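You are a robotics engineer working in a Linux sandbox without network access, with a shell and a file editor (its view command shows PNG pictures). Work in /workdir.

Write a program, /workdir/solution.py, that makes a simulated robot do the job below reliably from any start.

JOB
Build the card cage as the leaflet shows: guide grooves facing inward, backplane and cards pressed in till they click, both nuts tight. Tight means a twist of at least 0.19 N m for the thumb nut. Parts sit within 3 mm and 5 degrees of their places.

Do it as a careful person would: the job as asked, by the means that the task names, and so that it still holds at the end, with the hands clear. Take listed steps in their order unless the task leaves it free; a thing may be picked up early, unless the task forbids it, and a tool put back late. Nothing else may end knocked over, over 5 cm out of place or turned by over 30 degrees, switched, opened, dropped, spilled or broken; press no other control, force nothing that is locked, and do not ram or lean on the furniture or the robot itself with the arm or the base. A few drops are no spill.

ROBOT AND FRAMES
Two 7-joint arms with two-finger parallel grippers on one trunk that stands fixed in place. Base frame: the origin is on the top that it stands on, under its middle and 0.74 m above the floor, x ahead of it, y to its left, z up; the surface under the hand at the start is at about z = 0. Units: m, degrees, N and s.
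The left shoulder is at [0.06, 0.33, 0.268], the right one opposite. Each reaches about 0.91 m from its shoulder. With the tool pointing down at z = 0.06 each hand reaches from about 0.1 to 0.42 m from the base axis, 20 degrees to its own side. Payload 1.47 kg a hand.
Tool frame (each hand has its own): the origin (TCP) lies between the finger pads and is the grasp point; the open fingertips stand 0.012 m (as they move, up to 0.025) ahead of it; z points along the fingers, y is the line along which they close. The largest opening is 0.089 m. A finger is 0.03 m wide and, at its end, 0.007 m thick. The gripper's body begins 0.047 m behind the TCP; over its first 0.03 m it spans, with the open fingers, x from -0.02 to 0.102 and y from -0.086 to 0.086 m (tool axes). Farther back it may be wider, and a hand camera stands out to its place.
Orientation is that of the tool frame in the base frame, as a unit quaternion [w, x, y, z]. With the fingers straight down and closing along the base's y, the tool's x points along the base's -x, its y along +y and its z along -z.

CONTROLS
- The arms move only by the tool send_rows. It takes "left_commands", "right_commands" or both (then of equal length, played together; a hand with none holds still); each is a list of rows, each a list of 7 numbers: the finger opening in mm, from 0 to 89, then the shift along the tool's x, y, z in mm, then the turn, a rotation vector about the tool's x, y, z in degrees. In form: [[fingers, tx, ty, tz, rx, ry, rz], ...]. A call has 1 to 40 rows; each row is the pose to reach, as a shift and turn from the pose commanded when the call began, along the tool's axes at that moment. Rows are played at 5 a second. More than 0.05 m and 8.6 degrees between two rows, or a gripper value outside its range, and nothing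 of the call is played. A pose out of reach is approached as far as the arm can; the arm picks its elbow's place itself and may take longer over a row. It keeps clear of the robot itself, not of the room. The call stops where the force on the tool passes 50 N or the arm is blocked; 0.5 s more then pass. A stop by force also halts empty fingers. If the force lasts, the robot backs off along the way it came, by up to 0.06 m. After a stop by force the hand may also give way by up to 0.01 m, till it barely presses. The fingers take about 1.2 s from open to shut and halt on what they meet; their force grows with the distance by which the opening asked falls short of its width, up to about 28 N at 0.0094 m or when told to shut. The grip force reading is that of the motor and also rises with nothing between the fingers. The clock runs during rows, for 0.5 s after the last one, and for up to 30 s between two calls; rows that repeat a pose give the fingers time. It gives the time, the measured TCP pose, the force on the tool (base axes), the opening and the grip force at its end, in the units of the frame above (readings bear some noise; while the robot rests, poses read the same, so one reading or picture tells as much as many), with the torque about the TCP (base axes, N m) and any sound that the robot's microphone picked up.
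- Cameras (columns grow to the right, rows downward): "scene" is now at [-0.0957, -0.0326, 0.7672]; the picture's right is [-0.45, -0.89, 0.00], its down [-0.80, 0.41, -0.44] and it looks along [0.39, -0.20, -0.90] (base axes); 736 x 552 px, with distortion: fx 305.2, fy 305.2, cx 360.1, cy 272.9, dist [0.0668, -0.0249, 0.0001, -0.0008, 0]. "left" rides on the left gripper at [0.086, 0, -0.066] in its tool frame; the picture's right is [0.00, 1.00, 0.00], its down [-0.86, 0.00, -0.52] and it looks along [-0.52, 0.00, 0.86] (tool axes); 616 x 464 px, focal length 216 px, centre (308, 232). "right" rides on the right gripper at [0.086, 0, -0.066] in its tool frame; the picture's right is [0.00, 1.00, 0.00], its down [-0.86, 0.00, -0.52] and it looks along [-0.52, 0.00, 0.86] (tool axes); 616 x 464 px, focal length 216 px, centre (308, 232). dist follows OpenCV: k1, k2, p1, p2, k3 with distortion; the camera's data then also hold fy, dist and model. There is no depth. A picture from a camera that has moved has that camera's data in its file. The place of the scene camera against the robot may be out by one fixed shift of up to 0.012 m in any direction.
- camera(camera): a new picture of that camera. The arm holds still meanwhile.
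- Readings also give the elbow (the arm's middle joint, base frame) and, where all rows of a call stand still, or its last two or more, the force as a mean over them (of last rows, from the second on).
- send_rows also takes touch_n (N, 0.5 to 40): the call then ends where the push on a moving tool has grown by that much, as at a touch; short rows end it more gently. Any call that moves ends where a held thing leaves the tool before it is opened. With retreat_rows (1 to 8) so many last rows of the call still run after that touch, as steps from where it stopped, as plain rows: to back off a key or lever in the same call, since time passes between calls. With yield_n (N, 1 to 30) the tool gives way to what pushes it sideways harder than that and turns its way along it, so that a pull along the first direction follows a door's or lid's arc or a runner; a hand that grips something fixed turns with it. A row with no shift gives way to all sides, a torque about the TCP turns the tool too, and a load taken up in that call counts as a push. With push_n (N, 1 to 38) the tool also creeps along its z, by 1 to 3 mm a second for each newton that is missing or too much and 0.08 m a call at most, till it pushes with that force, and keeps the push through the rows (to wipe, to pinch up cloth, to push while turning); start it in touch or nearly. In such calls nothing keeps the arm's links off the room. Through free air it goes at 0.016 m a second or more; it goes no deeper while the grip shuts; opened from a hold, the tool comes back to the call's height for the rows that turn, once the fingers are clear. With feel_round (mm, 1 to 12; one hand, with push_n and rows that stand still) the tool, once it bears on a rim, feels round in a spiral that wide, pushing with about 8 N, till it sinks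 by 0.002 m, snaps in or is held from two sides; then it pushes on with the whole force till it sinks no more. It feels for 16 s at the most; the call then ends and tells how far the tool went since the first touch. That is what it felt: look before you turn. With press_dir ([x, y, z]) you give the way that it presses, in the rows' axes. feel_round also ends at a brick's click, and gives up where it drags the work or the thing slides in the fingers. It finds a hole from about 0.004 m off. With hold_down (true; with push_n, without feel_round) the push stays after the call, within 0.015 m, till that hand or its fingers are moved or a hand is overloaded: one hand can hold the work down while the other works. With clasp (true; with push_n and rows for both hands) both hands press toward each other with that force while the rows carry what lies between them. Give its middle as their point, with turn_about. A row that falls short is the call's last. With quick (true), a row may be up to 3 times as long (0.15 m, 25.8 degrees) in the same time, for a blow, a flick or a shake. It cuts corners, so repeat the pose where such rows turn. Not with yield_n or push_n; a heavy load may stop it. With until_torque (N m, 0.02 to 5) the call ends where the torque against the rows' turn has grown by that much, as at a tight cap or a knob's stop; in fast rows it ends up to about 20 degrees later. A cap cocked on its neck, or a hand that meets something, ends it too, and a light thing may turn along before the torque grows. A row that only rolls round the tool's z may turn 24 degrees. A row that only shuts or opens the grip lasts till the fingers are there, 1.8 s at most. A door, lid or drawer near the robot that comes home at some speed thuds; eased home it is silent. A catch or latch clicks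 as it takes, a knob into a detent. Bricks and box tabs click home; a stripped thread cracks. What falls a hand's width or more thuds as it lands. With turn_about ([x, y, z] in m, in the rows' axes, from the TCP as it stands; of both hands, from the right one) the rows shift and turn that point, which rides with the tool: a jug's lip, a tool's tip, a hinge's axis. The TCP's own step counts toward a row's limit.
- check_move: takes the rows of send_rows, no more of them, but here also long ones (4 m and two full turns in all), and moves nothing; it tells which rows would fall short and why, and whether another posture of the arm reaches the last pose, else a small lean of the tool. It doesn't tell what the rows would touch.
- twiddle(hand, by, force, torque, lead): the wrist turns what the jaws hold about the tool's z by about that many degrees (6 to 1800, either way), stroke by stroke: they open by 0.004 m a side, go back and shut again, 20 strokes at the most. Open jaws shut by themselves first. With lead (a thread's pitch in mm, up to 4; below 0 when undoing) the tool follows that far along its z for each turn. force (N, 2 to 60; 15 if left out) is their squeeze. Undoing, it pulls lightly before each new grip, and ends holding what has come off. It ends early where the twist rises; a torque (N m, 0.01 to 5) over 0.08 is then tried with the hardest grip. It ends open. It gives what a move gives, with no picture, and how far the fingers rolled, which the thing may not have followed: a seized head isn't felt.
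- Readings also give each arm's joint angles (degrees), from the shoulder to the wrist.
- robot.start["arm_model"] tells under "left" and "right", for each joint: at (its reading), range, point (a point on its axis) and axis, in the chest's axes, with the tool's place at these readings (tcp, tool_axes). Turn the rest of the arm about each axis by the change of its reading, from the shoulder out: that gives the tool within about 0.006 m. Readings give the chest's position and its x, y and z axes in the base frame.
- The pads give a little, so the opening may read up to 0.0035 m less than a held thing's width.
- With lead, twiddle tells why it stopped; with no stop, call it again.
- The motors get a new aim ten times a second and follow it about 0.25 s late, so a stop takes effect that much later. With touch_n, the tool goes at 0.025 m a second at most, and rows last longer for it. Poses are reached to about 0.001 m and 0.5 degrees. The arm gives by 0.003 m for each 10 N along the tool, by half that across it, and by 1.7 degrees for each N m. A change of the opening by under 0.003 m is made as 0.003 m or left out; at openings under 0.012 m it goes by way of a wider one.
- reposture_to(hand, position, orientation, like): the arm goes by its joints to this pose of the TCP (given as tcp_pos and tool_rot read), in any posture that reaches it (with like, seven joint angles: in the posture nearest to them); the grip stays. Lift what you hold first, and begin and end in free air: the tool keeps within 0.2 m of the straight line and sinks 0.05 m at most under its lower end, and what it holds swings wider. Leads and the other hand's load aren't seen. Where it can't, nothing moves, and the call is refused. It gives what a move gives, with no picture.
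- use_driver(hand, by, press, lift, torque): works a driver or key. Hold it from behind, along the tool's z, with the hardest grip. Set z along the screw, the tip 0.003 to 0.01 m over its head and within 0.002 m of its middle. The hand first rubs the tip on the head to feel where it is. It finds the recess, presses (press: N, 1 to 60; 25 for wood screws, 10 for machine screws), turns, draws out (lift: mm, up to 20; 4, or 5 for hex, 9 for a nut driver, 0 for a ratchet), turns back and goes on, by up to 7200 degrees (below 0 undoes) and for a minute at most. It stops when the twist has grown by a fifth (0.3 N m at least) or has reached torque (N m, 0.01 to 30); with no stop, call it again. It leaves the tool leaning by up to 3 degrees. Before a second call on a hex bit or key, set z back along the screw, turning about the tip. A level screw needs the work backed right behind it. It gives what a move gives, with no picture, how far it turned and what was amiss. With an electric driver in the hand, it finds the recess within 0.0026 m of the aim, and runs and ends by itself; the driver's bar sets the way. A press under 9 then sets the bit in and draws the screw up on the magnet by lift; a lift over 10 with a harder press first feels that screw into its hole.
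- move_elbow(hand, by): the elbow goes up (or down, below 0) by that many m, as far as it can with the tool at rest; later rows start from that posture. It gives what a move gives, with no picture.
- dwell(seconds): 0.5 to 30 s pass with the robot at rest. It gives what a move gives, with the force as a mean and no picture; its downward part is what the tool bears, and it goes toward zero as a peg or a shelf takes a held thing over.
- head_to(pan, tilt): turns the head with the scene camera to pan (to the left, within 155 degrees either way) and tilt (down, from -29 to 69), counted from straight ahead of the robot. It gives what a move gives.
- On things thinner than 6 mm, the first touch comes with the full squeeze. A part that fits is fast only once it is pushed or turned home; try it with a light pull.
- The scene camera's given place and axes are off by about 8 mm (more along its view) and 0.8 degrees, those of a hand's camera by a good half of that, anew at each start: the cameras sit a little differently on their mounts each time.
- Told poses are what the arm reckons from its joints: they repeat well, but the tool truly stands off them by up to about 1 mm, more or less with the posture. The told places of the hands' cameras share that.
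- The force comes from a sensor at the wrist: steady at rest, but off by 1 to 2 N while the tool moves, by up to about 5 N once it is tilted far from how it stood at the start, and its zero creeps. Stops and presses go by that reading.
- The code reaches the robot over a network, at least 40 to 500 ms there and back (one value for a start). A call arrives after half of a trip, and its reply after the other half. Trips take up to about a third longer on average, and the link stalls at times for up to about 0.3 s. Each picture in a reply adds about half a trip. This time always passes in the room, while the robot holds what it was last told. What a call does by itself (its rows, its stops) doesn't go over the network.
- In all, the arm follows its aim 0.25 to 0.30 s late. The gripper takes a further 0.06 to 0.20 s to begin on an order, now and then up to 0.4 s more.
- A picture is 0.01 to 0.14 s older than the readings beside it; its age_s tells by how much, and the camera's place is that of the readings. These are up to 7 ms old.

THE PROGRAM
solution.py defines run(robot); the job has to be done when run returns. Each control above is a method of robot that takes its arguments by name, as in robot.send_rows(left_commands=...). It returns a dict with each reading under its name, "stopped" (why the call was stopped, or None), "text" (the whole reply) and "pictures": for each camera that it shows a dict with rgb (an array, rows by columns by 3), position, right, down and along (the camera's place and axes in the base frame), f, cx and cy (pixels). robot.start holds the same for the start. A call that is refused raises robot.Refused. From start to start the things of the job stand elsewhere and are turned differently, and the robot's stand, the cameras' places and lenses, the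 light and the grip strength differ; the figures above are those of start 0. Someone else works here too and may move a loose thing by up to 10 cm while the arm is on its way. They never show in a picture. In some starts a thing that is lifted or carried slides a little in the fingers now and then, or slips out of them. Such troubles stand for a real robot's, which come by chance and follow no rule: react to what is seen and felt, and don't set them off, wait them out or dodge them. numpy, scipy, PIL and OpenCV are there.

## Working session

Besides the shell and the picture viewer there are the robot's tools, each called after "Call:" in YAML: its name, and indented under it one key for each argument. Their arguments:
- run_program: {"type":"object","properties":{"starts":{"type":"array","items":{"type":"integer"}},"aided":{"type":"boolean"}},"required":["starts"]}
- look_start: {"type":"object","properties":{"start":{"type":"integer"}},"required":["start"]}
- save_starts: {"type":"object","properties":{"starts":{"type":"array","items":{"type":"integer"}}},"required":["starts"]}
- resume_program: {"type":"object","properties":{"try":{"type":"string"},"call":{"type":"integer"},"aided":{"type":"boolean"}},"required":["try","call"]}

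Start 0 reads:
time_s: 0.0
left_tcp_pos: [0.4545, -0.0858, 0.2929]
left_tool_rot: [0.0, 0.001, 1.0, 0.0]
left_wrist_force: [0.0, 0.0, 0.0]
left_moment: [0.0, 0.0, 0.0]
left_finger_gap: 0.0888
left_grip_force: 0.0
left_joint angles: [35.3, 19.8, 14.1, 81.4, -4.8, 79.5, -130.5]
left_elbow: [0.173, 0.235, 0.527]
right_tcp_pos: [0.068, -0.7305, 0.2649]
right_tool_rot: [0.0, 0.0, 1.0, 0.0]
right_wrist_force: [0.0, 0.0, 0.0]
right_moment: [0.0, 0.0, 0.0]
right_finger_gap: 0.0888
right_grip_force: 0.0
right_joint angles: [-88.6, -14.5, -0.2, 126.0, -0.1, 68.5, 91.2]
right_elbow: [0.0591, -0.3071, 0.5651]
chest position: [-0.0001, 0.0001, 0.2679]
chest axes: [[1.0, -0.0002, 0.0], [0.0002, 1.0, 0.0], [0.0, 0.0, 1.0]]
head pan, tilt: [-26.9, 63.8]
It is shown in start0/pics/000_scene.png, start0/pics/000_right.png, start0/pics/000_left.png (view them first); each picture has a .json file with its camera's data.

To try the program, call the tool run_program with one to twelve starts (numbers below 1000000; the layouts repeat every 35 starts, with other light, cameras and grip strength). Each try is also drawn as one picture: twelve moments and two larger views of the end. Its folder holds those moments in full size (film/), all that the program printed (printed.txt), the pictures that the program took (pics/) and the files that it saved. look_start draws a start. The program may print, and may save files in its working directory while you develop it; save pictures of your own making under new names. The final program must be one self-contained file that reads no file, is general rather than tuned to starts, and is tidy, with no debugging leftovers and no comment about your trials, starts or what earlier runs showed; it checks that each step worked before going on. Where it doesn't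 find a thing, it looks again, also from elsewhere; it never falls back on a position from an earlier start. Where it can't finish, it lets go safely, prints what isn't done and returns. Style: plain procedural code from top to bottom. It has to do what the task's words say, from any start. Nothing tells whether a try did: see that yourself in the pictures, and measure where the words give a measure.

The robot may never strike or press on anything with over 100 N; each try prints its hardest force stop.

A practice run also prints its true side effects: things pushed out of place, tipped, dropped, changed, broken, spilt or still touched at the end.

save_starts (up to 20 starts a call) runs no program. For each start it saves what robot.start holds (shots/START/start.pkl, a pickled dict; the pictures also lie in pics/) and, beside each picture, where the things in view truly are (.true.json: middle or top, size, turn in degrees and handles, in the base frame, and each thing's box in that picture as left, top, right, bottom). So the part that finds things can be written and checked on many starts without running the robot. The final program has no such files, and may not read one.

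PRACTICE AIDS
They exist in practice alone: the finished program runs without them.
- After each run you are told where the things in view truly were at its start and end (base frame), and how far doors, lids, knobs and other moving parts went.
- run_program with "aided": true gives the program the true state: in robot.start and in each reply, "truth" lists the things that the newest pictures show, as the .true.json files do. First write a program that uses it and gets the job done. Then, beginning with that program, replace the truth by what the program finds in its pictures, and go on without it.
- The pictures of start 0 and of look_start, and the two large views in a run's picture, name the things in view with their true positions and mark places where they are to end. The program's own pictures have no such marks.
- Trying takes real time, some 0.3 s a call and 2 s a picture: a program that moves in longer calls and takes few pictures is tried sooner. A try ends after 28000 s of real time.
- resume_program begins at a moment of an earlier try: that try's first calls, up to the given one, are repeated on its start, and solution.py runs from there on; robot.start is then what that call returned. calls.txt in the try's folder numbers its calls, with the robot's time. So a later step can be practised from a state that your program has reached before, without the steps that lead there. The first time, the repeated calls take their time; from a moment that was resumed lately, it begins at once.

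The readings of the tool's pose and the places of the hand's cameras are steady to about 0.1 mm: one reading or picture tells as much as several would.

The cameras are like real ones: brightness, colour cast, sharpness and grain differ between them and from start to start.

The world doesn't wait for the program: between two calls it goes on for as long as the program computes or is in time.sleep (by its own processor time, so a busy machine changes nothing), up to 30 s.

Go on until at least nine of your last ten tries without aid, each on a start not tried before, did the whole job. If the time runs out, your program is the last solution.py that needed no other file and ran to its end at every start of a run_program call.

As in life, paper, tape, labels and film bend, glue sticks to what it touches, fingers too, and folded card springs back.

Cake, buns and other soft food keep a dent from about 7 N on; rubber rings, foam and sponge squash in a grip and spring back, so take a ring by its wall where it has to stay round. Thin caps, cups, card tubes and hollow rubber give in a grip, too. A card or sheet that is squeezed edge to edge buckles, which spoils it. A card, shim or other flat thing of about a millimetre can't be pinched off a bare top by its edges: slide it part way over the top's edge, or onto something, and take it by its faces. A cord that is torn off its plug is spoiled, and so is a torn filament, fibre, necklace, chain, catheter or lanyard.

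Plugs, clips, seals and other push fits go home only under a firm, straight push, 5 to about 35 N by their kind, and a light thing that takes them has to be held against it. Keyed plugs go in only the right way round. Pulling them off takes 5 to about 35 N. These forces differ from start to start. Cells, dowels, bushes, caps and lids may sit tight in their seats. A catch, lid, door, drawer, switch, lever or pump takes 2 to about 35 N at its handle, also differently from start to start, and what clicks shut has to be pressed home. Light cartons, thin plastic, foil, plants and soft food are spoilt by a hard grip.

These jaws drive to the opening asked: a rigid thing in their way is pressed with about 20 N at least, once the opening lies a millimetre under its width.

```bash
cd /workdir; ls -laR . | head -60; nproc; free -g; python3 -c "import cv2, scipy, numpy; print(cv2.__version__, scipy.__version__, numpy.__version__)"; pip list 2>/dev/null
```

```text
.:
total 16
drwxr-xr-x  4 agent agent 4096 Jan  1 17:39 .
drwxr-xr-x 22 root  root  4096 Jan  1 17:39 ..
drwxr-xr-x  2 agent agent 4096 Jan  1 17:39 pics
drwxr-xr-x  3 agent agent 4096 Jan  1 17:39 start0

./pics:
total 8
drwxr-xr-x 2 agent agent 4096 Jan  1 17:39 .
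drwxr-xr-x 4 agent agent 4096 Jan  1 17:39 ..

./start0:
total 12
drwxr-xr-x 3 agent agent 4096 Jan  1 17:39 .
drwxr-xr-x 4 agent agent 4096 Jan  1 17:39 ..
drwxr-xr-x 2 agent agent 4096 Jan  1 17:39 pics

./start0/pics:
total 1392
drwxr-xr-x 2 agent agent   4096 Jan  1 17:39 .
drwxr-xr-x 3 agent agent   4096 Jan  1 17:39 ..
-rw-r--r-- 1 agent agent    196 Jan  1  1970 000_left.json
-rw-r--r-- 1 agent agent 442314 Jan  1  1970 000_left.png
-rw-r--r-- 1 agent agent    197 Jan  1  1970 000_right.json
-rw-r--r-- 1 agent agent 333936 Jan  1  1970 000_right.png
-rw-r--r-- 1 agent agent    280 Jan  1  1970 000_scene.json
-rw-r--r-- 1 agent agent 625635 Jan  1  1970 000_scene.png
2
               total        used        free      shared  buff/cache   available
Mem:               3           0           3           0           0           3
Swap:              0           0           0
4.12.0 1.16.1 2.3.5
```

View /workdir/start0/pics/000_scene.png

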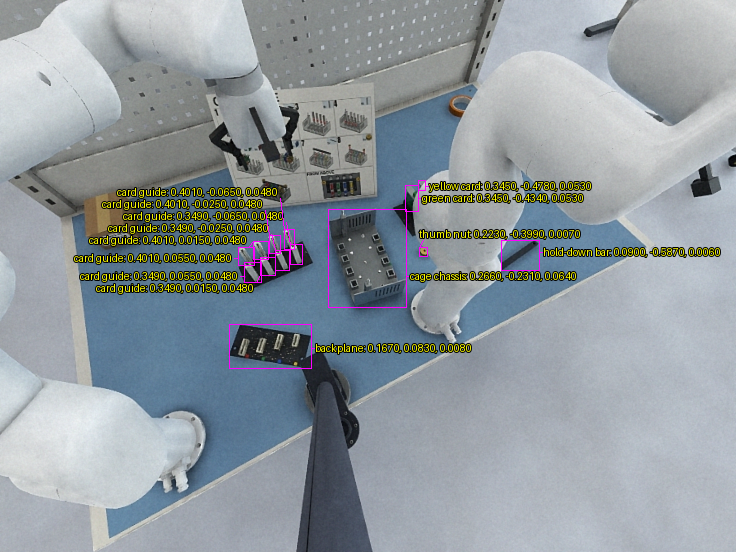

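View /workdir/start0/pics/000_left.png

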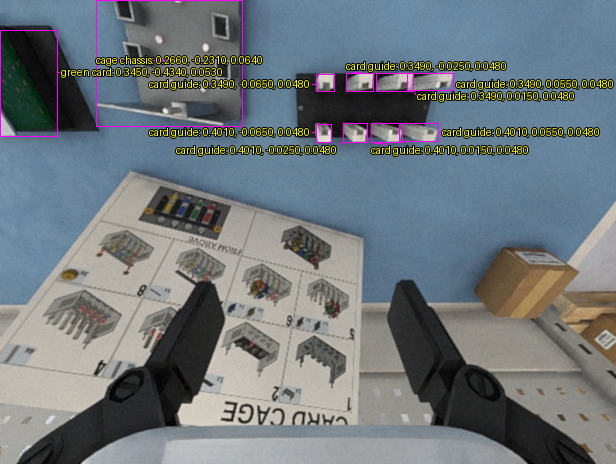

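View /workdir/start0/pics/000_right.png

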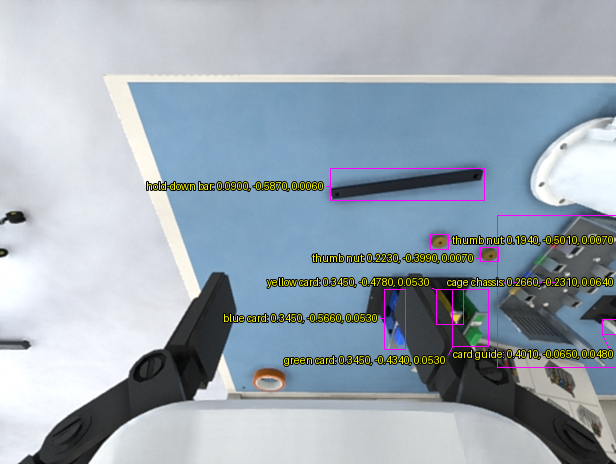

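Call:
save_starts:
  starts: [0,1,2,3,4,5,6,7,8,9,10,11,12,13,14,15,16,17,18,19]

```text
shots/0: start.pkl, pics/000_scene.true.json, pics/000_right.true.json, pics/000_left.true.json
shots/1: start.pkl, pics/000_scene.true.json, pics/000_right.true.json, pics/000_left.true.json
shots/2: start.pkl, pics/000_scene.true.json, pics/000_right.true.json, pics/000_left.true.json
shots/3: start.pkl, pics/000_scene.true.json, pics/000_right.true.json, pics/000_left.true.json
shots/4: start.pkl, pics/000_scene.true.json, pics/000_right.true.json, pics/000_left.true.json
shots/5: start.pkl, pics/000_scene.true.json, pics/000_right.true.json, pics/000_left.true.json
shots/6: start.pkl, pics/000_scene.true.json, pics/000_right.true.json, pics/000_left.true.json
shots/7: start.pkl, pics/000_scene.true.json, pics/000_right.true.json, pics/000_left.true.json
shots/8: start.pkl, pics/000_scene.true.json, pics/000_right.true.json, pics/000_left.true.json
shots/9: start.pkl, pics/000_scene.true.json, pics/000_right.true.json, pics/000_left.true.json
shots/10: start.pkl, pics/000_scene.true.json, pics/000_right.true.json, pics/000_left.true.json
shots/11: start.pkl, pics/000_scene.true.json, pics/000_right.true.json, pics/000_left.true.json
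shots/12: start.pkl, pics/000_scene.true.json, pics/000_right.true.json, pics/000_left.true.json
shots/13: start.pkl, pics/000_scene.true.json, pics/000_right.true.json, pics/000_left.true.json
shots/14: start.pkl, pics/000_scene.true.json, pics/000_right.true.json, pics/000_left.true.json
shots/15: start.pkl, pics/000_scene.true.json, pics/000_right.true.json, pics/000_left.true.json
shots/16: start.pkl, pics/000_scene.true.json, pics/000_right.true.json, pics/000_left.true.json
shots/17: start.pkl, pics/000_scene.true.json, pics/000_right.true.json, pics/000_left.true.json
shots/18: start.pkl, pics/000_scene.true.json, pics/000_right.true.json, pics/000_left.true.json
shots/19: start.pkl, pics/000_scene.true.json, pics/000_right.true.json, pics/000_left.true.json
```

```bash
cd /workdir; cat start0/pics/*.json; ls -R shots | head -40
```

```text
{"position": [0.3686, -0.0854, 0.3583], "right": [0.0011, 1.0, 0.0001], "down": [0.8562, -0.001, 0.5166], "along": [0.5166, -0.0004, -0.8562], "f": 216.1, "cx": 308.0, "cy": 232.0, "age_s": 0.121}{"position": [-0.0184, -0.7309, 0.3318], "right": [0.0005, 1.0, -0.0008], "down": [0.8563, 0.0001, 0.5164], "along": [0.5164, -0.001, -0.8563], "f": 216.1, "cx": 308.0, "cy": 232.0, "age_s": 0.102}{"position": [-0.0957, -0.0326, 0.7672], "right": [-0.4522, -0.8919, 0.0], "down": [-0.8002, 0.4056, -0.4418], "along": [0.3941, -0.1998, -0.8971], "f": 305.2, "cx": 360.1, "cy": 272.9, "fy": 305.2, "dist": [0.0668, -0.0249, 0.0001, -0.0008, 0], "model": "radial", "age_s": 0.116}shots:
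0
1
10
11
12
13
14
15
16
17
18
19
2
3
4
5
6
7
8
9

shots/0:
pics
start.pkl

shots/0/pics:
000_left.json
000_left.png
000_left.true.json
000_right.json
000_right.png
000_right.true.json
000_scene.json
000_scene.png
000_scene.true.json

shots/1:
pics
start.pkl
```

```bash
cd /workdir; cat shots/0/pics/000_scene.true.json; echo; python3 -c "
import pickle
d=pickle.load(open('shots/0/start.pkl','rb'))
for k,v in d.items():
    if k=='pictures':
        for c,p in v.items(): print(c,{a:(b if a!='rgb' else b.shape) for a,b in p.items()})
    else: print(k,repr(v))
"
```

```text
{"time_s": 0.0, "things": [{"name": "cage chassis", "centre": [0.266, -0.231, 0.064], "size": [0.23, 0.136, 0.128], "yaw": -9.0, "tilt": 0, "foot_top_z": [0.0, 0.128], "box": [328, 209, 406, 307]}, {"name": "card guide", "centre": [0.349, 0.055, 0.048], "size": [0.014, 0.012, 0.088], "yaw": 90.0, "tilt": 0, "foot_top_z": [0.004, 0.092], "box": [244, 262, 261, 282]}, {"name": "card guide", "centre": [0.349, 0.015, 0.048], "size": [0.014, 0.012, 0.088], "yaw": 90.0, "tilt": 0, "foot_top_z": [0.004, 0.092], "box": [260, 257, 275, 275]}, {"name": "card guide", "centre": [0.349, -0.025, 0.048], "size": [0.014, 0.012, 0.088], "yaw": 90.0, "tilt": 0, "foot_top_z": [0.004, 0.092], "box": [275, 250, 289, 270]}, {"name": "card guide", "centre": [0.349, -0.065, 0.048], "size": [0.014, 0.012, 0.088], "yaw": 90.0, "tilt": 0, "foot_top_z": [0.004, 0.092], "box": [290, 244, 302, 264]}, {"name": "card guide", "centre": [0.401, 0.055, 0.048], "size": [0.014, 0.012, 0.088], "yaw": -90.0, "tilt": 0, "foot_top_z": [0.004, 0.092], "box": [238, 247, 254, 265]}, {"name": "card guide", "centre": [0.401, 0.015, 0.048], "size": [0.014, 0.012, 0.088], "yaw": -90.0, "tilt": 0, "foot_top_z": [0.004, 0.092], "box": [253, 241, 268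, 259]}, {"name": "card guide", "centre": [0.401, -0.025, 0.048], "size": [0.014, 0.012, 0.088], "yaw": -90.0, "tilt": 0, "foot_top_z": [0.004, 0.092], "box": [269, 235, 280, 253]}, {"name": "card guide", "centre": [0.401, -0.065, 0.048], "size": [0.014, 0.012, 0.088], "yaw": -90.0, "tilt": 0, "foot_top_z": [0.004, 0.092], "box": [284, 229, 294, 249]}, {"name": "hold-down bar", "centre": [0.09, -0.587, 0.006], "size": [0.228, 0.016, 0.012], "yaw": 98.0, "tilt": 0, "foot_top_z": [0.0, 0.012], "box": [501, 240, 539, 270]}, {"name": "backplane", "centre": [0.167, 0.083, 0.008], "size": [0.184, 0.078, 0.015], "yaw": -126.0, "tilt": 0, "foot_top_z": [0.0, 0.015], "box": [229, 324, 311, 368]}, {"name": "green card", "centre": [0.345, -0.434, 0.053], "size": [0.02, 0.108, 0.097], "yaw": -90.0, "tilt": 0, "foot_top_z": [0.004, 0.101], "box": [405, 185, 418, 211]}, {"name": "blue card", "centre": [0.345, -0.566, 0.053], "size": [0.02, 0.108, 0.097], "yaw": -90.0, "tilt": 0, "foot_top_z": [0.004, 0.101]}, {"name": "yellow card", "centre": [0.345, -0.478, 0.053], "size": [0.02, 0.108, 0.097], "yaw": -90.0, "tilt": 0, "foot_top_z": [0.004, 0.101], "box": [418, 180, 425, 190]}, {"name": "thumb nut", "centre": [0.223, -0.399, 0.007], "size": [0.025, 0.025, 0.014], "yaw": 77.0, "tilt": 0, "foot_top_z": [0.0, 0.014], "box": [419, 247, 427, 256]}, {"name": "thumb nut", "centre": [0.194, -0.501, 0.007], "size": [0.025, 0.025, 0.014], "yaw": -46.0, "tilt": 0, "foot_top_z": [0.0, 0.014]}]}
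stopped None
text 'time_s: 0.0\nleft_tcp_pos: [0.4545, -0.0858, 0.2929]\nleft_tool_rot: [0.0, 0.001, 1.0, 0.0]\nleft_wrist_force: [0.0, 0.0, 0.0]\nleft_moment: [0.0, 0.0, 0.0]\nleft_finger_gap: 0.0888\nleft_grip_force: 0.0\nleft_joint angles: [35.3, 19.8, 14.1, 81.4, -4.8, 79.5, -130.5]\nleft_elbow: [0.173, 0.235, 0.527]\nright_tcp_pos: [0.068, -0.7305, 0.2649]\nright_tool_rot: [0.0, 0.0, 1.0, 0.0]\nright_wrist_force: [0.0, 0.0, 0.0]\nright_moment: [0.0, 0.0, 0.0]\nright_finger_gap: 0.0888\nright_grip_force: 0.0\nright_joint angles: [-88.6, -14.5, -0.2, 126.0, -0.1, 68.5, 91.2]\nright_elbow: [0.0591, -0.3071, 0.5651]\nchest position: [-0.0001, 0.0001, 0.2679]\nchest axes: [[1.0, -0.0002, 0.0], [0.0002, 1.0, 0.0], [0.0, 0.0, 1.0]]\nhead pan, tilt: [-26.9, 63.8]'
time_s 0.0
left_tcp_pos [0.4545, -0.0858, 0.2929]
left_tool_rot [0.0, 0.001, 1.0, 0.0]
left_wrist_force [0.0, 0.0, 0.0]
left_moment [0.0, 0.0, 0.0]
left_finger_gap 0.0888
left_grip_force 0.0
left_joint angles [35.3, 19.8, 14.1, 81.4, -4.8, 79.5, -130.5]
left_elbow [0.173, 0.235, 0.527]
right_tcp_pos [0.068, -0.7305, 0.2649]
right_tool_rot [0.0, 0.0, 1.0, 0.0]
right_wrist_force [0.0, 0.0, 0.0]
right_moment [0.0, 0.0, 0.0]
right_finger_gap 0.0888
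right_grip_force 0.0
right_joint angles [-88.6, -14.5, -0.2, 126.0, -0.1, 68.5, 91.2]
right_elbow [0.0591, -0.3071, 0.5651]
chest position [-0.0001, 0.0001, 0.2679]
chest axes [[1.0, -0.0002, 0.0], [0.0002, 1.0, 0.0], [0.0, 0.0, 1.0]]
head pan, tilt [-26.9, 63.8]
scene {'position': array([-0.0957, -0.0326,  0.7672]), 'right': array([-0.4522, -0.8919,  0.    ]), 'down': array([-0.8002,  0.4056, -0.4418]), 'along': array([ 0.3941, -0.1998, -0.8971]), 'f': 305.2, 'cx': 360.1, 'cy': 272.9, 'fy': 305.2, 'dist': array([ 0.0668, -0.0249,  0.0001, -0.0008,  0.    ]), 'model': 'radial', 'age_s': 0.116, 'rgb': (552, 736, 3)}
right {'position': array([-0.0184, -0.7309,  0.3318]), 'right': array([ 5.e-04,  1.e+00, -8.e-04]), 'down': array([8.563e-01, 1.000e-04, 5.164e-01]), 'along': array([ 0.5164, -0.001 , -0.8563]), 'f': 216.1, 'cx': 308.0, 'cy': 232.0, 'age_s': 0.102, 'rgb': (464, 616, 3)}
left {'position': array([ 0.3686, -0.0854,  0.3583]), 'right': array([1.1e-03, 1.0e+00, 1.0e-04]), 'down': array([ 0.8562, -0.001 ,  0.5166]), 'along': array([ 5.166e-01, -4.000e-04, -8.562e-01]), 'f': 216.1, 'cx': 308.0, 'cy': 232.0, 'age_s': 0.121, 'rgb': (464, 616, 3)}
arm_model {'left': {'at': [35.31, 19.75, 14.14, 81.41, -4.84, 79.46, -130.51], 'range': [[-175.0, 175.0], [-116.0, 118.0], [-175.0, 175.0], [-3.0, 181.0], [-175.0, 175.0], [-95.0, 178.0], [-175.0, 175.0]], 'point': [[0.06, 0.33, 0.0], [0.06, 0.33, 0.0], [0.1408, 0.2728, 0.2758], [0.1725, 0.2346, 0.2586], [0.4052, -0.0281, 0.2717], [0.4052, -0.0281, 0.2717], [0.4545, -0.0859, 0.1746]], 'axis': [[0.0, 0.0, -1.0], [0.578, 0.816, 0.0], [-0.2758, 0.1954, -0.9412], [0.7481, 0.6584, -0.0826], [-0.638, 0.7479, 0.1835], [0.7608, 0.6489, 0.0004], [0.0, -0.0007, 1.0]], 'slides': [False, False, False, False, False, False, False], 'tcp': [0.4545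, -0.0858, 0.0248], 'tool_axes': [[-1.0, 0.0008, 0.0], [0.0008, 1.0, 0.0007], [0.0, 0.0007, -1.0]]}, 'right': {'at': [-88.58, -14.51, -0.23, 125.98, -0.07, 68.51, 91.23], 'range': [[-175.0, 175.0], [-116.0, 118.0], [-175.0, 175.0], [-3.0, 181.0], [-175.0, 175.0], [-95.0, 178.0], [-175.0, 175.0]], 'point': [[0.06, -0.33, 0.0], [0.06, -0.33, 0.0], [0.0582, -0.2566, 0.2837], [0.0592, -0.3074, 0.2968], [0.0665, -0.6544, 0.2436], [0.0665, -0.6544, 0.2436], [0.0681, -0.7305, 0.1466]], 'axis': [[0.0, 0.0, 1.0], [0.9997, 0.0247, 0.0], [-0.0062, 0.2505, 0.9681], [0.9998, 0.0209, 0.001], [0.0198, -0.9304, -0.366], [0.9998, 0.0214, -0.0002], [-0.0002, -0.0003, -1.0]], 'slides': [False, False, False, False, False, False, False], 'tcp': [0.0681, -0.7305, -0.0032], 'tool_axes': [[-1.0, 0.0001, 0.0002], [0.0001, 1.0, -0.0003], [-0.0002, -0.0003, -1.0]]}}
```

Call:
save_starts:
  starts: [20,21,22,23,24,25,26,27,28,29,30,31,32,33,34]

```text
shots/20: start.pkl, pics/000_scene.true.json, pics/000_right.true.json, pics/000_left.true.json
shots/21: start.pkl, pics/000_scene.true.json, pics/000_right.true.json, pics/000_left.true.json
shots/22: start.pkl, pics/000_scene.true.json, pics/000_right.true.json, pics/000_left.true.json
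shots/23: start.pkl, pics/000_scene.true.json, pics/000_right.true.json, pics/000_left.true.json
shots/24: start.pkl, pics/000_scene.true.json, pics/000_right.true.json, pics/000_left.true.json
shots/25: start.pkl, pics/000_scene.true.json, pics/000_right.true.json, pics/000_left.true.json
shots/26: start.pkl, pics/000_scene.true.json, pics/000_right.true.json, pics/000_left.true.json
shots/27: start.pkl, pics/000_scene.true.json, pics/000_right.true.json, pics/000_left.true.json
shots/28: start.pkl, pics/000_scene.true.json, pics/000_right.true.json, pics/000_left.true.json
shots/29: start.pkl, pics/000_scene.true.json, pics/000_right.true.json, pics/000_left.true.json
shots/30: start.pkl, pics/000_scene.true.json, pics/000_right.true.json, pics/000_left.true.json
shots/31: start.pkl, pics/000_scene.true.json, pics/000_right.true.json, pics/000_left.true.json
shots/32: start.pkl, pics/000_scene.true.json, pics/000_right.true.json, pics/000_left.true.json
shots/33: start.pkl, pics/000_scene.true.json, pics/000_right.true.json, pics/000_left.true.json
shots/34: start.pkl, pics/000_scene.true.json, pics/000_right.true.json, pics/000_left.true.json
```

Call:
look_start:
  start: 1

```text
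time_s: 0.0
left_tcp_pos: [0.433, 0.4726, 0.3103]
left_tool_rot: [0.0, -0.001, 1.0, 0.0]
left_wrist_force: [0.0, 0.0, 0.0]
left_moment: [0.0, 0.0, 0.0]
left_finger_gap: 0.0889
left_grip_force: 0.1
left_joint angles: [-46.1, -16.9, 21.9, 119.4, 6.4, 76.4, 153.4]
left_elbow: [0.0482, 0.2889, 0.5629]
right_tcp_pos: [0.39, 0.035, 0.356]
right_tool_rot: [0.0, 0.0, 1.0, 0.0]
right_wrist_force: [0.0, 0.0, 0.0]
right_moment: [0.0, 0.0, 0.0]
right_finger_gap: 0.0889
right_grip_force: 0.3
right_joint angles: [43.3, 3.0, 4.8, 92.4, -0.3, 84.6, -131.9]
right_elbow: [0.1059, -0.2809, 0.5579]
chest position: [0.0002, -0.0002, 0.2681]
chest axes: [[1.0, -0.0002, 0.0], [0.0002, 1.0, 0.0], [0.0, 0.0, 1.0]]
head pan, tilt: [24.8, 62.7]
pictures: runs/003_start1/pics/000_scene.png, runs/003_start1/pics/000_right.png, runs/003_start1/pics/000_left.png
```

```bash
cd /workdir; cat > tools_common.py <<'E'
import json,pickle,glob,numpy as np
def things(s):
    out={}
    for c in ['scene','left','right']:
        for t in json.load(open(f'shots/{s}/pics/000_{c}.true.json'))['things']:
            out[(t['name'],tuple(t['centre']))]=t
    return list(out.values())
E
python3 -c "
from tools_common import *
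for s in range(35):
    d=pickle.load(open(f'shots/{s}/start.pkl','rb'))
    print('==',s,d['left_tcp_pos'],d['right_tcp_pos'],d['head pan, tilt'])
    T=things(s)
    g=[t for t in T if t['name']=='card guide']
    print('   guides',len(g),np.mean([t['centre'] for t in g],0).round(3),sorted(set(t['yaw'] for t in g)),g[0]['size'])
    print('   '+'; '.join('%s %.3f %.3f y%d'%(t['name'][:6],*t['centre'][:2],t['yaw']) for t in T if t['name']!='card guide'))
"
```

```text
== 0 [0.4545, -0.0858, 0.2929] [0.068, -0.7305, 0.2649] [-26.9, 63.8]
   guides 8 [ 0.375 -0.005  0.048] [-90.0, 90.0] [0.014, 0.012, 0.088]
   cage c 0.266 -0.231 y-9; hold-d 0.090 -0.587 y98; backpl 0.167 0.083 y-126; green  0.345 -0.434 y-90; blue c 0.345 -0.566 y-90; yellow 0.345 -0.478 y-90; thumb  0.223 -0.399 y77; thumb  0.194 -0.501 y-46
== 1 [0.433, 0.4726, 0.3103] [0.39, 0.035, 0.356] [24.8, 62.7]
   guides 8 [0.375 0.495 0.048] [-90.0, 90.0] [0.014, 0.012, 0.088]
   cage c 0.308 0.248 y-6; hold-d 0.289 -0.246 y179; backpl 0.170 0.558 y-130; red ca 0.345 -0.022 y-90; green  0.345 0.066 y-90; blue c 0.345 -0.066 y-90; yellow 0.345 0.022 y-90; thumb  0.111 0.012 y95Traceback (most recent call last):
  File "<string>", line 5, in <module>
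    print('==',s,d['left_tcp_pos'],d['right_tcp_pos'],d['head pan, tilt'])
                                                      ~^^^^^^^^^^^^^^^^^^
KeyError: 'head pan, tilt'
```

View /workdir/runs/003_start1/pics/000_scene.png

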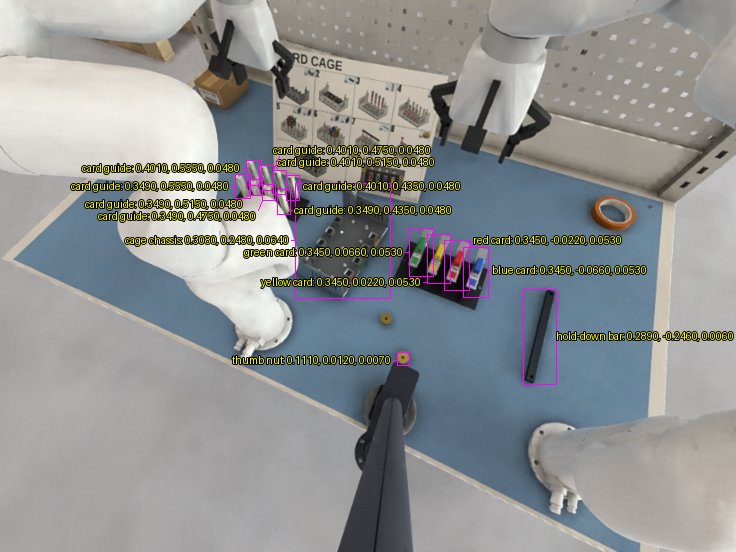

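```bash
cd /workdir; python3 -c "
from tools_common import *
for s in range(35):
    d=pickle.load(open(f'shots/{s}/start.pkl','rb'))
    print('==',s,d['left_tcp_pos'],d['right_tcp_pos'],d.get('head pan, tilt'), np.round(d['scene']['position'],2) if 'scene' in d else d['pictures']['scene']['position'].round(2), d['arm_model']['left']['point'][0],d['chest position'])
    T=things(s)
    g=[t for t in T if t['name']=='card guide']
    print('   guides',len(g),np.mean([t['centre'] for t in g],0).round(3),sorted(set(t['yaw'] for t in g)),g[0]['size'])
    print('   '+'; '.join('%s %.3f %.3f y%d'%(t['name'][:3],*t['centre'][:2],t['yaw']) for t in T if t['name']!='card guide'))
" 2>&1 | cut -c1-330
```

```text
== 0 [0.4545, -0.0858, 0.2929] [0.068, -0.7305, 0.2649] [-26.9, 63.8] [-0.1  -0.03  0.77] [0.06, 0.33, 0.0] [-0.0001, 0.0001, 0.2679]
   guides 8 [ 0.375 -0.005  0.048] [-90.0, 90.0] [0.014, 0.012, 0.088]
   cag 0.266 -0.231 y-9; hol 0.090 -0.587 y98; bac 0.167 0.083 y-126; gre 0.345 -0.434 y-90; blu 0.345 -0.566 y-90; yel 0.345 -0.478 y-90; thu 0.223 -0.399 y77; thu 0.194 -0.501 y-46
== 1 [0.433, 0.4726, 0.3103] [0.39, 0.035, 0.356] [24.8, 62.7] [-0.09  0.03  0.77] [0.06, 0.33, 0.0] [0.0002, -0.0002, 0.2681]
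   guides 8 [0.375 0.495 0.048] [-90.0, 90.0] [0.014, 0.012, 0.088]
   cag 0.308 0.248 y-6; hol 0.289 -0.246 y179; bac 0.170 0.558 y-130; red 0.345 -0.022 y-90; gre 0.345 0.066 y-90; blu 0.345 -0.066 y-90; yel 0.345 0.022 y-90; thu 0.111 0.012 y95
== 2 [0.3906, -0.0337, 0.2912] [0.068, -0.7303, 0.3165] None [-3.76 -7.2   1.3 ] [0.06, 0.33, 0.0] [0.0, -0.0, 0.268]
   guides 8 [ 0.375 -0.105  0.048] [-90.0, 90.0] [0.014, 0.012, 0.088]
   cag 0.223 -0.367 y84; hol 0.134 -0.665 y175; bac 0.147 -0.117 y-40; red 0.345 -0.622 y-90; blu 0.345 -0.666 y-90; yel 0.345 -0.578 y-90; thu 0.464 -0.669 y177; thu 0.145 -0.829 y-92
== 3 [0.4616, 0.039, 0.2311] [0.4175, -0.3971, 0.2564] [-15.3, 66.7] [-0.09 -0.02  0.76] [0.06, 0.33, 0.0] [-0.0, 0.0, 0.268]
   guides 8 [0.325 0.145 0.048] [-90.0, 90.0] [0.014, 0.012, 0.088]
   cag 0.260 -0.100 y-90; hol 0.130 -0.132 y-86; bac 0.132 0.140 y-123; red 0.295 -0.372 y-90; gre 0.295 -0.284 y-90; blu 0.295 -0.416 y-90; yel 0.295 -0.328 y-90; thu 0.416 -0.340 y-116
== 4 [0.3558, 0.3407, 0.3399] [0.4628, 0.0133, 0.3219] [2.5, 65.9] [-0.09  0.    0.76] [0.06, 0.33, 0.0] [0.0, 0.0, 0.2681]
   guides 8 [0.375 0.395 0.048] [-90.0, 90.0] [0.014, 0.012, 0.088]
   cag 0.315 0.162 y-94; hol 0.113 -0.149 y116; bac 0.173 0.223 y-94; red 0.345 -0.122 y-90; gre 0.345 -0.034 y-90; blu 0.345 -0.166 y-90; yel 0.345 -0.078 y-90; thu 0.216 -0.221 y-103
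== 5 [0.3576, 0.5148, 0.3443] [0.463, 0.0094, 0.3542] [29.5, 63.8] [-0.1   0.04  0.77] [0.06, 0.33, 0.0] [-0.0, 0.0, 0.2679]
   guides 8 [0.375 0.595 0.048] [-90.0, 90.0] [0.014, 0.012, 0.088]
   cag 0.278 0.325 y76; hol 0.093 0.109 y-9; bac 0.173 0.597 y-66; red 0.345 0.078 y-90; gre 0.345 0.166 y-90; blu 0.345 0.034 y-90; yel 0.345 0.122 y-90; thu 0.388 -0.080 y14
== 6 [0.3897, -0.03, 0.3026] [0.3901, -0.426, 0.293] [-28.1, 56.4] [-0.09 -0.04  0.78] [0.06, 0.33, 0.0] [0.0001, 0.0, 0.2681]
   guides 8 [ 0.269 -0.021  0.048] [-45.0, 135.0] [0.014, 0.012, 0.088]
   cag 0.413 -0.290 y37; hol 0.467 -0.624 y-172; bac 0.187 -0.213 y-1; red 0.613 -0.408 y-45; gre 0.551 -0.346 y-45; blu 0.644 -0.439 y-45; yel 0.582 -0.377 y-45; thu 0.622 -0.650 y81
== 7 [0.3621, 0.4848, 0.3452] [0.5322, 0.0001, 0.2791] [34.6, 68.5] [-0.11  0.04  0.76] [0.06, 0.33, 0.0] [0.0002, -0.0001, 0.2678]
   guides 8 [0.375 0.445 0.048] [-90.0, 90.0] [0.014, 0.012, 0.088]
   cag 0.327 0.171 y4; hol 0.092 0.096 y-84; bac 0.220 0.499 y5; red 0.345 -0.072 y-90; gre 0.345 0.016 y-90; blu 0.345 -0.116 y-90; yel 0.345 -0.028 y-90; thu 0.264 -0.198 y-22
== 8 [0.463, -0.016, 0.285] [0.3596, -0.3948, 0.3197] [-32.6, 58.5] [-0.09 -0.04  0.77] [0.06, 0.33, 0.0] [-0.0001, -0.0, 0.2681]
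   guides 8 [ 0.269 -0.021  0.048] [-45.0, 135.0] [0.014, 0.012, 0.088]
   cag 0.359 -0.268 y-24; hol 0.364 -0.610 y124; bac 0.127 -0.123 y-164; red 0.613 -0.408 y-45; gre 0.551 -0.346 y-45; blu 0.644 -0.439 y-45; yel 0.582 -0.377 y-45; thu 0.815 -0.455 y-110
== 9 [0.3816, 0.2615, 0.3089] [0.3889, -0.0519, 0.2915] [14.9, 62.2] [-0.09  0.02  0.77] [0.06, 0.33, 0.0] [-0.0001, 0.0001, 0.2679]
   guides 8 [0.375 0.395 0.048] [-90.0, 90.0] [0.014, 0.012, 0.088]
   cag 0.374 0.145 y-101; hol 0.111 -0.035 y-88; bac 0.279 0.570 y-154; red 0.345 -0.122 y-90; gre 0.345 -0.034 y-90; blu 0.345 -0.166 y-90; yel 0.345 -0.078 y-90; thu 0.307 -0.319 y68
== 10 [0.3829, 0.2604, 0.3386] [0.384, -0.0778, 0.3226] [-2.1, 64.4] [-0.09 -0.    0.77] [0.06, 0.33, 0.0] [0.0001, -0.0, 0.2681]
   guides 8 [0.375 0.295 0.048] [-90.0, 90.0] [0.014, 0.012, 0.088]
   cag 0.273 0.115 y-17; hol 0.221 -0.342 y-87; bac 0.210 0.346 y72; red 0.345 -0.222 y-90; gre 0.345 -0.134 y-90; blu 0.345 -0.266 y-90; yel 0.345 -0.178 y-90; thu 0.114 -0.125 y35
== 11 [0.4594, 0.0563, 0.232] [0.4775, -0.3984, 0.3133] [-4.6, 61.5] [-0.08 -0.01  0.77] [0.06, 0.33, 0.0] [-0.0001, -0.0, 0.2678]
   guides 8 [0.375 0.195 0.048] [-90.0, 90.0] [0.014, 0.012, 0.088]
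   cag 0.195 -0.039 y-165; hol 0.195 -0.351 y-123; bac 0.146 0.166 y-159; red 0.345 -0.322 y-90; gre 0.345 -0.234 y-90; blu 0.345 -0.366 y-90; yel 0.345 -0.278 y-90; thu 0.483 -0.298 y-174
== 12 [0.3888, -0.0433, 0.3009] [0.3506, -0.5366, 0.3543] [-24.7, 62.2] [-0.09 -0.03  0.77] [0.06, 0.33, 0.0] [-0.0, 0.0001, 0.268]
   guides 8 [0.375 0.095 0.048] [-90.0, 90.0] [0.014, 0.012, 0.088]
   cag 0.266 -0.124 y-17; hol 0.550 -0.584 y72; bac 0.173 0.103 y119; red 0.345 -0.422 y-90; gre 0.345 -0.334 y-90; blu 0.345 -0.466 y-90; yel 0.345 -0.378 y-90; thu 0.199 -0.318 y41
== 13 [0.4489, 0.4709, 0.3121] [0.4581, 0.0652, 0.2592] [23.7, 62.0] [-0.09  0.03  0.77] [0.06, 0.33, 0.0] [0.0001, -0.0001, 0.2681]
   guides 8 [0.375 0.495 0.048] [-90.0, 90.0] [0.014, 0.012, 0.088]
   cag 0.308 0.259 y130; hol 0.301 -0.131 y165; bac 0.091 0.501 y84; red 0.345 -0.022 y-90; gre 0.345 0.066 y-90; blu 0.345 -0.066 y-90; yel 0.345 0.022 y-90; thu 0.315 -0.206 y23
== 14 [0.3612, 0.4788, 0.362] [0.4628, 0.0258, 0.2754] [37.5, 60.1] [-0.1   0.05  0.77] [0.06, 0.33, 0.0] [-0.0002, -0.0001, 0.268]
   guides 8 [0.375 0.595 0.048] [-90.0, 90.0] [0.014, 0.012, 0.088]
   cag 0.280 0.337 y-3; hol 0.176 0.132 y-118; bac 0.124 0.523 y141; red 0.345 0.078 y-90; gre 0.345 0.166 y-90; blu 0.345 0.034 y-90; yel 0.345 0.122 y-90; thu 0.272 -0.090 y-48
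== 15 [0.3909, 0.4719, 0.3601] [0.4613, 0.0294, 0.3261] [23.6, 68.8] [-0.1   0.03  0.76] [0.06, 0.33, 0.0] [0.0, -0.0001, 0.2679]
   guides 8 [0.325 0.445 0.048] [-90.0, 90.0] [0.014, 0.012, 0.088]
   cag 0.230 0.165 y178; hol 0.043 -0.084 y3; bac 0.116 0.462 y166; red 0.295 -0.072 y-90; gre 0.295 0.016 y-90; blu 0.295 -0.116 y-90; yel 0.295 -0.028 y-90; thu 0.120 0.006 y11
== 16 [0.3866, -0.0606, 0.3243] [0.4175, -0.4853, 0.2634] [-25.9, 63.8] [-0.1  -0.03  0.77] [0.06, 0.33, 0.0] [0.0, 0.0, 0.2679]
   guides 8 [0.375 0.095 0.048] [-90.0, 90.0] [0.014, 0.012, 0.088]
   cag 0.231 -0.158 y-155; hol 0.218 -0.596 y-82; bac 0.158 0.091 y-106; red 0.345 -0.422 y-90; gre 0.345 -0.334 y-90; blu 0.345 -0.466 y-90; yel 0.345 -0.378 y-90; thu 0.507 -0.460 y-73
== 17 [0.3457, 0.5141, 0.3618] [0.4619, 0.0285, 0.3466] [20.5, 66.8] [-0.1   0.02  0.76] [0.06, 0.33, 0.0] [0.0001, 0.0, 0.2679]
   guides 8 [0.544 0.297 0.048] [-135.0, 45.0] [0.014, 0.012, 0.088]
   cag 0.271 0.201 y-8; hol 0.010 0.172 y-55; bac 0.407 0.493 y33; red 0.158 -0.047 y-135; gre 0.220 0.015 y-135; blu 0.127 -0.079 y-135; yel 0.189 -0.016 y-135; thu 0.044 -0.143 y-141
== 18 [0.3338, 0.321, 0.3549] [0.4622, -0.0136, 0.3367] None [-3.65 -6.25  1.29] [0.06, 0.33, 0.0] [-0.0, -0.0001, 0.2681]
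   guides 8 [0.375 0.395 0.048] [-90.0, 90.0] [0.014, 0.012, 0.088]
   cag 0.382 0.127 y93; hol 0.121 0.066 y-87; bac 0.178 0.474 y-103; red 0.345 -0.122 y-90; gre 0.345 -0.034 y-90; blu 0.345 -0.166 y-90; yel 0.345 -0.078 y-90; thu 0.450 -0.083 y-39
== 19 [0.4588, -0.0587, 0.2557] [0.068, -0.7306, 0.3341] [-32.4, 62.6] [-0.1  -0.04  0.77] [0.06, 0.33, 0.0] [0.0001, 0.0001, 0.2682]
   guides 8 [ 0.375 -0.005  0.048] [-90.0, 90.0] [0.014, 0.012, 0.088]
   cag 0.275 -0.268 y22; hol 0.102 -0.560 y-178; bac 0.145 -0.011 y-85; red 0.345 -0.522 y-90; gre 0.345 -0.434 y-90; blu 0.345 -0.566 y-90; yel 0.345 -0.478 y-90; thu 0.201 -0.447 y145
== 20 [0.3795, 0.4137, 0.3376] [0.3909, 0.0239, 0.3617] None [-1.57 -5.49  1.6 ] [0.06, 0.33, 0.0] [0.0, -0.0001, 0.2679]
   guides 8 [0.375 0.345 0.048] [-90.0, 90.0] [0.014, 0.012, 0.088]
   cag 0.263 0.060 y-91; hol 0.112 0.143 y60; bac 0.385 0.515 y148; red 0.345 -0.172 y-90; gre 0.345 -0.084 y-90; blu 0.345 -0.216 y-90; yel 0.345 -0.128 y-90; thu 0.241 -0.314 y-4
== 21 [0.3615, 0.3932, 0.3153] [0.3839, 0.0763, 0.3129] [26.4, 64.1] [-0.1   0.03  0.77] [0.06, 0.33, 0.0] [-0.0, 0.0001, 0.2679]
   guides 8 [0.375 0.495 0.048] [-90.0, 90.0] [0.014, 0.012, 0.088]
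   cag 0.349 0.252 y45; hol 0.381 -0.137 y-2; bac 0.176 0.459 y3; red 0.345 -0.022 y-90; gre 0.345 0.066 y-90; blu 0.345 -0.066 y-90; yel 0.345 0.022 y-90; thu 0.089 -0.144 y65
== 22 [0.3757, 0.2695, 0.3323] [0.4616, -0.0265, 0.2897] [7.1, 65.3] [-0.09  0.01  0.77] [0.06, 0.33, 0.0] [0.0001, -0.0, 0.268]
   guides 8 [0.375 0.395 0.048] [-90.0, 90.0] [0.014, 0.012, 0.088]
   cag 0.341 0.116 y145; hol 0.131 -0.142 y-166; bac 0.203 0.375 y-107; red 0.345 -0.122 y-90; gre 0.345 -0.034 y-90; blu 0.345 -0.166 y-90; yel 0.345 -0.078 y-90; thu 0.277 -0.272 y-31
== 23 [0.4317, 0.167, 0.2901] [0.3684, -0.1337, 0.3164] [-3.8, 67.1] [-0.09 -0.    0.76] [0.06, 0.33, 0.0] [-0.0, -0.0002, 0.268]
   guides 8 [0.375 0.295 0.048] [-90.0, 90.0] [0.014, 0.012, 0.088]
   cag 0.339 0.024 y16; hol 0.215 -0.234 y-85; bac 0.077 0.173 y-158; red 0.345 -0.222 y-90; gre 0.345 -0.134 y-90; blu 0.345 -0.266 y-90; yel 0.345 -0.178 y-90; thu 0.504 -0.356 y167
== 24 [0.3626, 0.5284, 0.362] [0.3904, 0.0286, 0.3555] [29.5, 63.4] [-0.1   0.04  0.77] [0.06, 0.33, 0.0] [0.0002, 0.0002, 0.2679]
   guides 8 [0.375 0.495 0.048] [-90.0, 90.0] [0.014, 0.012, 0.088]
   cag 0.314 0.303 y12; hol 0.143 0.092 y127; bac 0.141 0.511 y-137; red 0.345 -0.022 y-90; gre 0.345 0.066 y-90; blu 0.345 -0.066 y-90; yel 0.345 0.022 y-90; thu 0.434 0.164 y-52
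== 25 [0.4283, 0.1755, 0.2646] [0.4255, -0.1811, 0.2797] [10.1, 64.1] [-0.09  0.01  0.77] [0.06, 0.33, 0.0] [0.0001, -0.0001, 0.2681]
   guides 8 [0.375 0.295 0.048] [-90.0, 90.0] [0.014, 0.012, 0.088]
   cag 0.326 0.055 y-91; hol 0.154 -0.056 y116; bac 0.202 0.366 y-70; red 0.345 -0.222 y-90; gre 0.345 -0.134 y-90; blu 0.345 -0.266 y-90; yel 0.345 -0.178 y-90; thu 0.288 -0.357 y127
== 26 [0.3896, -0.0429, 0.3136] [0.4101, -0.4924, 0.3144] [-29.6, 61.1] [-0.09 -0.04  0.77] [0.06, 0.33, 0.0] [-0.0, 0.0001, 0.268]
   guides 8 [0.198 0.05  0.048] [-45.0, 135.0] [0.014, 0.012, 0.088]
   cag 0.274 -0.224 y50; hol 0.304 -0.492 y-42; bac 0.120 -0.101 y-147; red 0.543 -0.337 y-45; gre 0.480 -0.275 y-45; blu 0.574 -0.368 y-45; yel 0.511 -0.306 y-45; thu 0.692 -0.195 y-168
== 27 [0.3514, 0.5356, 0.3625] [0.4882, 0.0331, 0.3024] [27.6, 60.6] [-0.09  0.04  0.77] [0.06, 0.33, 0.0] [-0.0, 0.0001, 0.2681]
   guides 8 [0.375 0.495 0.048] [-90.0, 90.0] [0.014, 0.012, 0.088]
   cag 0.343 0.253 y-87; hol 0.186 0.233 y-98; bac 0.192 0.499 y127; red 0.345 -0.022 y-90; gre 0.345 0.066 y-90; blu 0.345 -0.066 y-90; yel 0.345 0.022 y-90; thu 0.287 -0.226 y-28
== 28 [0.1865, 0.7101, 0.3587] [0.4621, 0.0273, 0.3515] [17.6, 62.3] [-0.09  0.02  0.77] [0.06, 0.33, 0.0] [-0.0, 0.0001, 0.2681]
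   guides 8 [0.375 0.495 0.048] [-90.0, 90.0] [0.014, 0.012, 0.088]
   cag 0.285 0.216 y-158; hol 0.261 -0.196 y11; bac 0.153 0.460 y-174; red 0.345 -0.022 y-90; gre 0.345 0.066 y-90; blu 0.345 -0.066 y-90; yel 0.345 0.022 y-90; thu 0.187 -0.053 y26
== 29 [0.3851, 0.4793, 0.3029] [0.3902, 0.0369, 0.2939] [23.4, 63.4] [-0.09  0.03  0.77] [0.06, 0.33, 0.0] [0.0, 0.0001, 0.2681]
   guides 8 [0.375 0.495 0.048] [-90.0, 90.0] [0.014, 0.012, 0.088]
   cag 0.343 0.264 y166; hol 0.099 -0.027 y-97; bac 0.160 0.473 y-80; red 0.345 -0.022 y-90; gre 0.345 0.066 y-90; blu 0.345 -0.066 y-90; yel 0.345 0.022 y-90; thu 0.156 0.073 y-83
== 30 [0.39, -0.0355, 0.2955] [0.4105, -0.4702, 0.2525] None [ 2.83 -6.48  1.33] [0.06, 0.33, 0.0] [0.0, -0.0, 0.268]
   guides 8 [ 0.269 -0.021  0.048] [-45.0, 135.0] [0.014, 0.012, 0.088]
   cag 0.451 -0.251 y-123; hol 0.364 -0.527 y118; bac 0.152 -0.197 y142; red 0.613 -0.408 y-45; gre 0.551 -0.346 y-45; blu 0.644 -0.439 y-45; yel 0.582 -0.377 y-45; thu 0.742 -0.405 y57
== 31 [0.3885, -0.0506, 0.3266] [0.3587, -0.5314, 0.3262] None [ 2.21 -7.43  1.36] [0.06, 0.33, 0.0] [-0.0001, -0.0001, 0.2679]
   guides 8 [ 0.269 -0.021  0.048] [-45.0, 135.0] [0.014, 0.012, 0.088]
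   cag 0.319 -0.413 y-85; hol 0.668 -0.610 y-36; bac 0.178 -0.201 y-106; red 0.613 -0.408 y-45; gre 0.551 -0.346 y-45; blu 0.644 -0.439 y-45; yel 0.582 -0.377 y-45; thu 0.521 -0.485 y153
== 32 [0.3965, 0.4923, 0.3619] [0.3903, 0.0307, 0.3606] [27.1, 64.0] [-0.1   0.03  0.77] [0.06, 0.33, 0.0] [-0.0001, -0.0001, 0.2679]
   guides 8 [0.375 0.495 0.048] [-90.0, 90.0] [0.014, 0.012, 0.088]
   cag 0.317 0.222 y160; hol 0.184 -0.169 y71; bac 0.190 0.533 y59; red 0.345 -0.022 y-90; gre 0.345 0.066 y-90; blu 0.345 -0.066 y-90; yel 0.345 0.022 y-90; thu 0.397 -0.191 y-143
== 33 [0.3592, 0.53, 0.3613] [0.3888, 0.0479, 0.3542] [24.4, 64.9] [-0.1   0.03  0.77] [0.06, 0.33, 0.0] [-0.0, -0.0, 0.2681]
   guides 8 [0.375 0.445 0.048] [-90.0, 90.0] [0.014, 0.012, 0.088]
   cag 0.350 0.204 y125; hol 0.179 -0.199 y-23; bac 0.348 0.643 y37; red 0.345 -0.072 y-90; gre 0.345 0.016 y-90; blu 0.345 -0.116 y-90; yel 0.345 -0.028 y-90; thu 0.084 0.149 y134
== 34 [0.4627, -0.0193, 0.3371] [0.3642, -0.3905, 0.3156] None [-3.13 -6.69  1.58] [0.06, 0.33, 0.0] [0.0, -0.0, 0.2681]
   guides 8 [0.375 0.095 0.048] [-90.0, 90.0] [0.014, 0.012, 0.088]
   cag 0.225 -0.155 y37; hol 0.161 -0.543 y71; bac 0.142 0.092 y-66; red 0.345 -0.422 y-90; gre 0.345 -0.334 y-90; blu 0.345 -0.466 y-90; yel 0.345 -0.378 y-90; thu 0.284 -0.616 y150
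```

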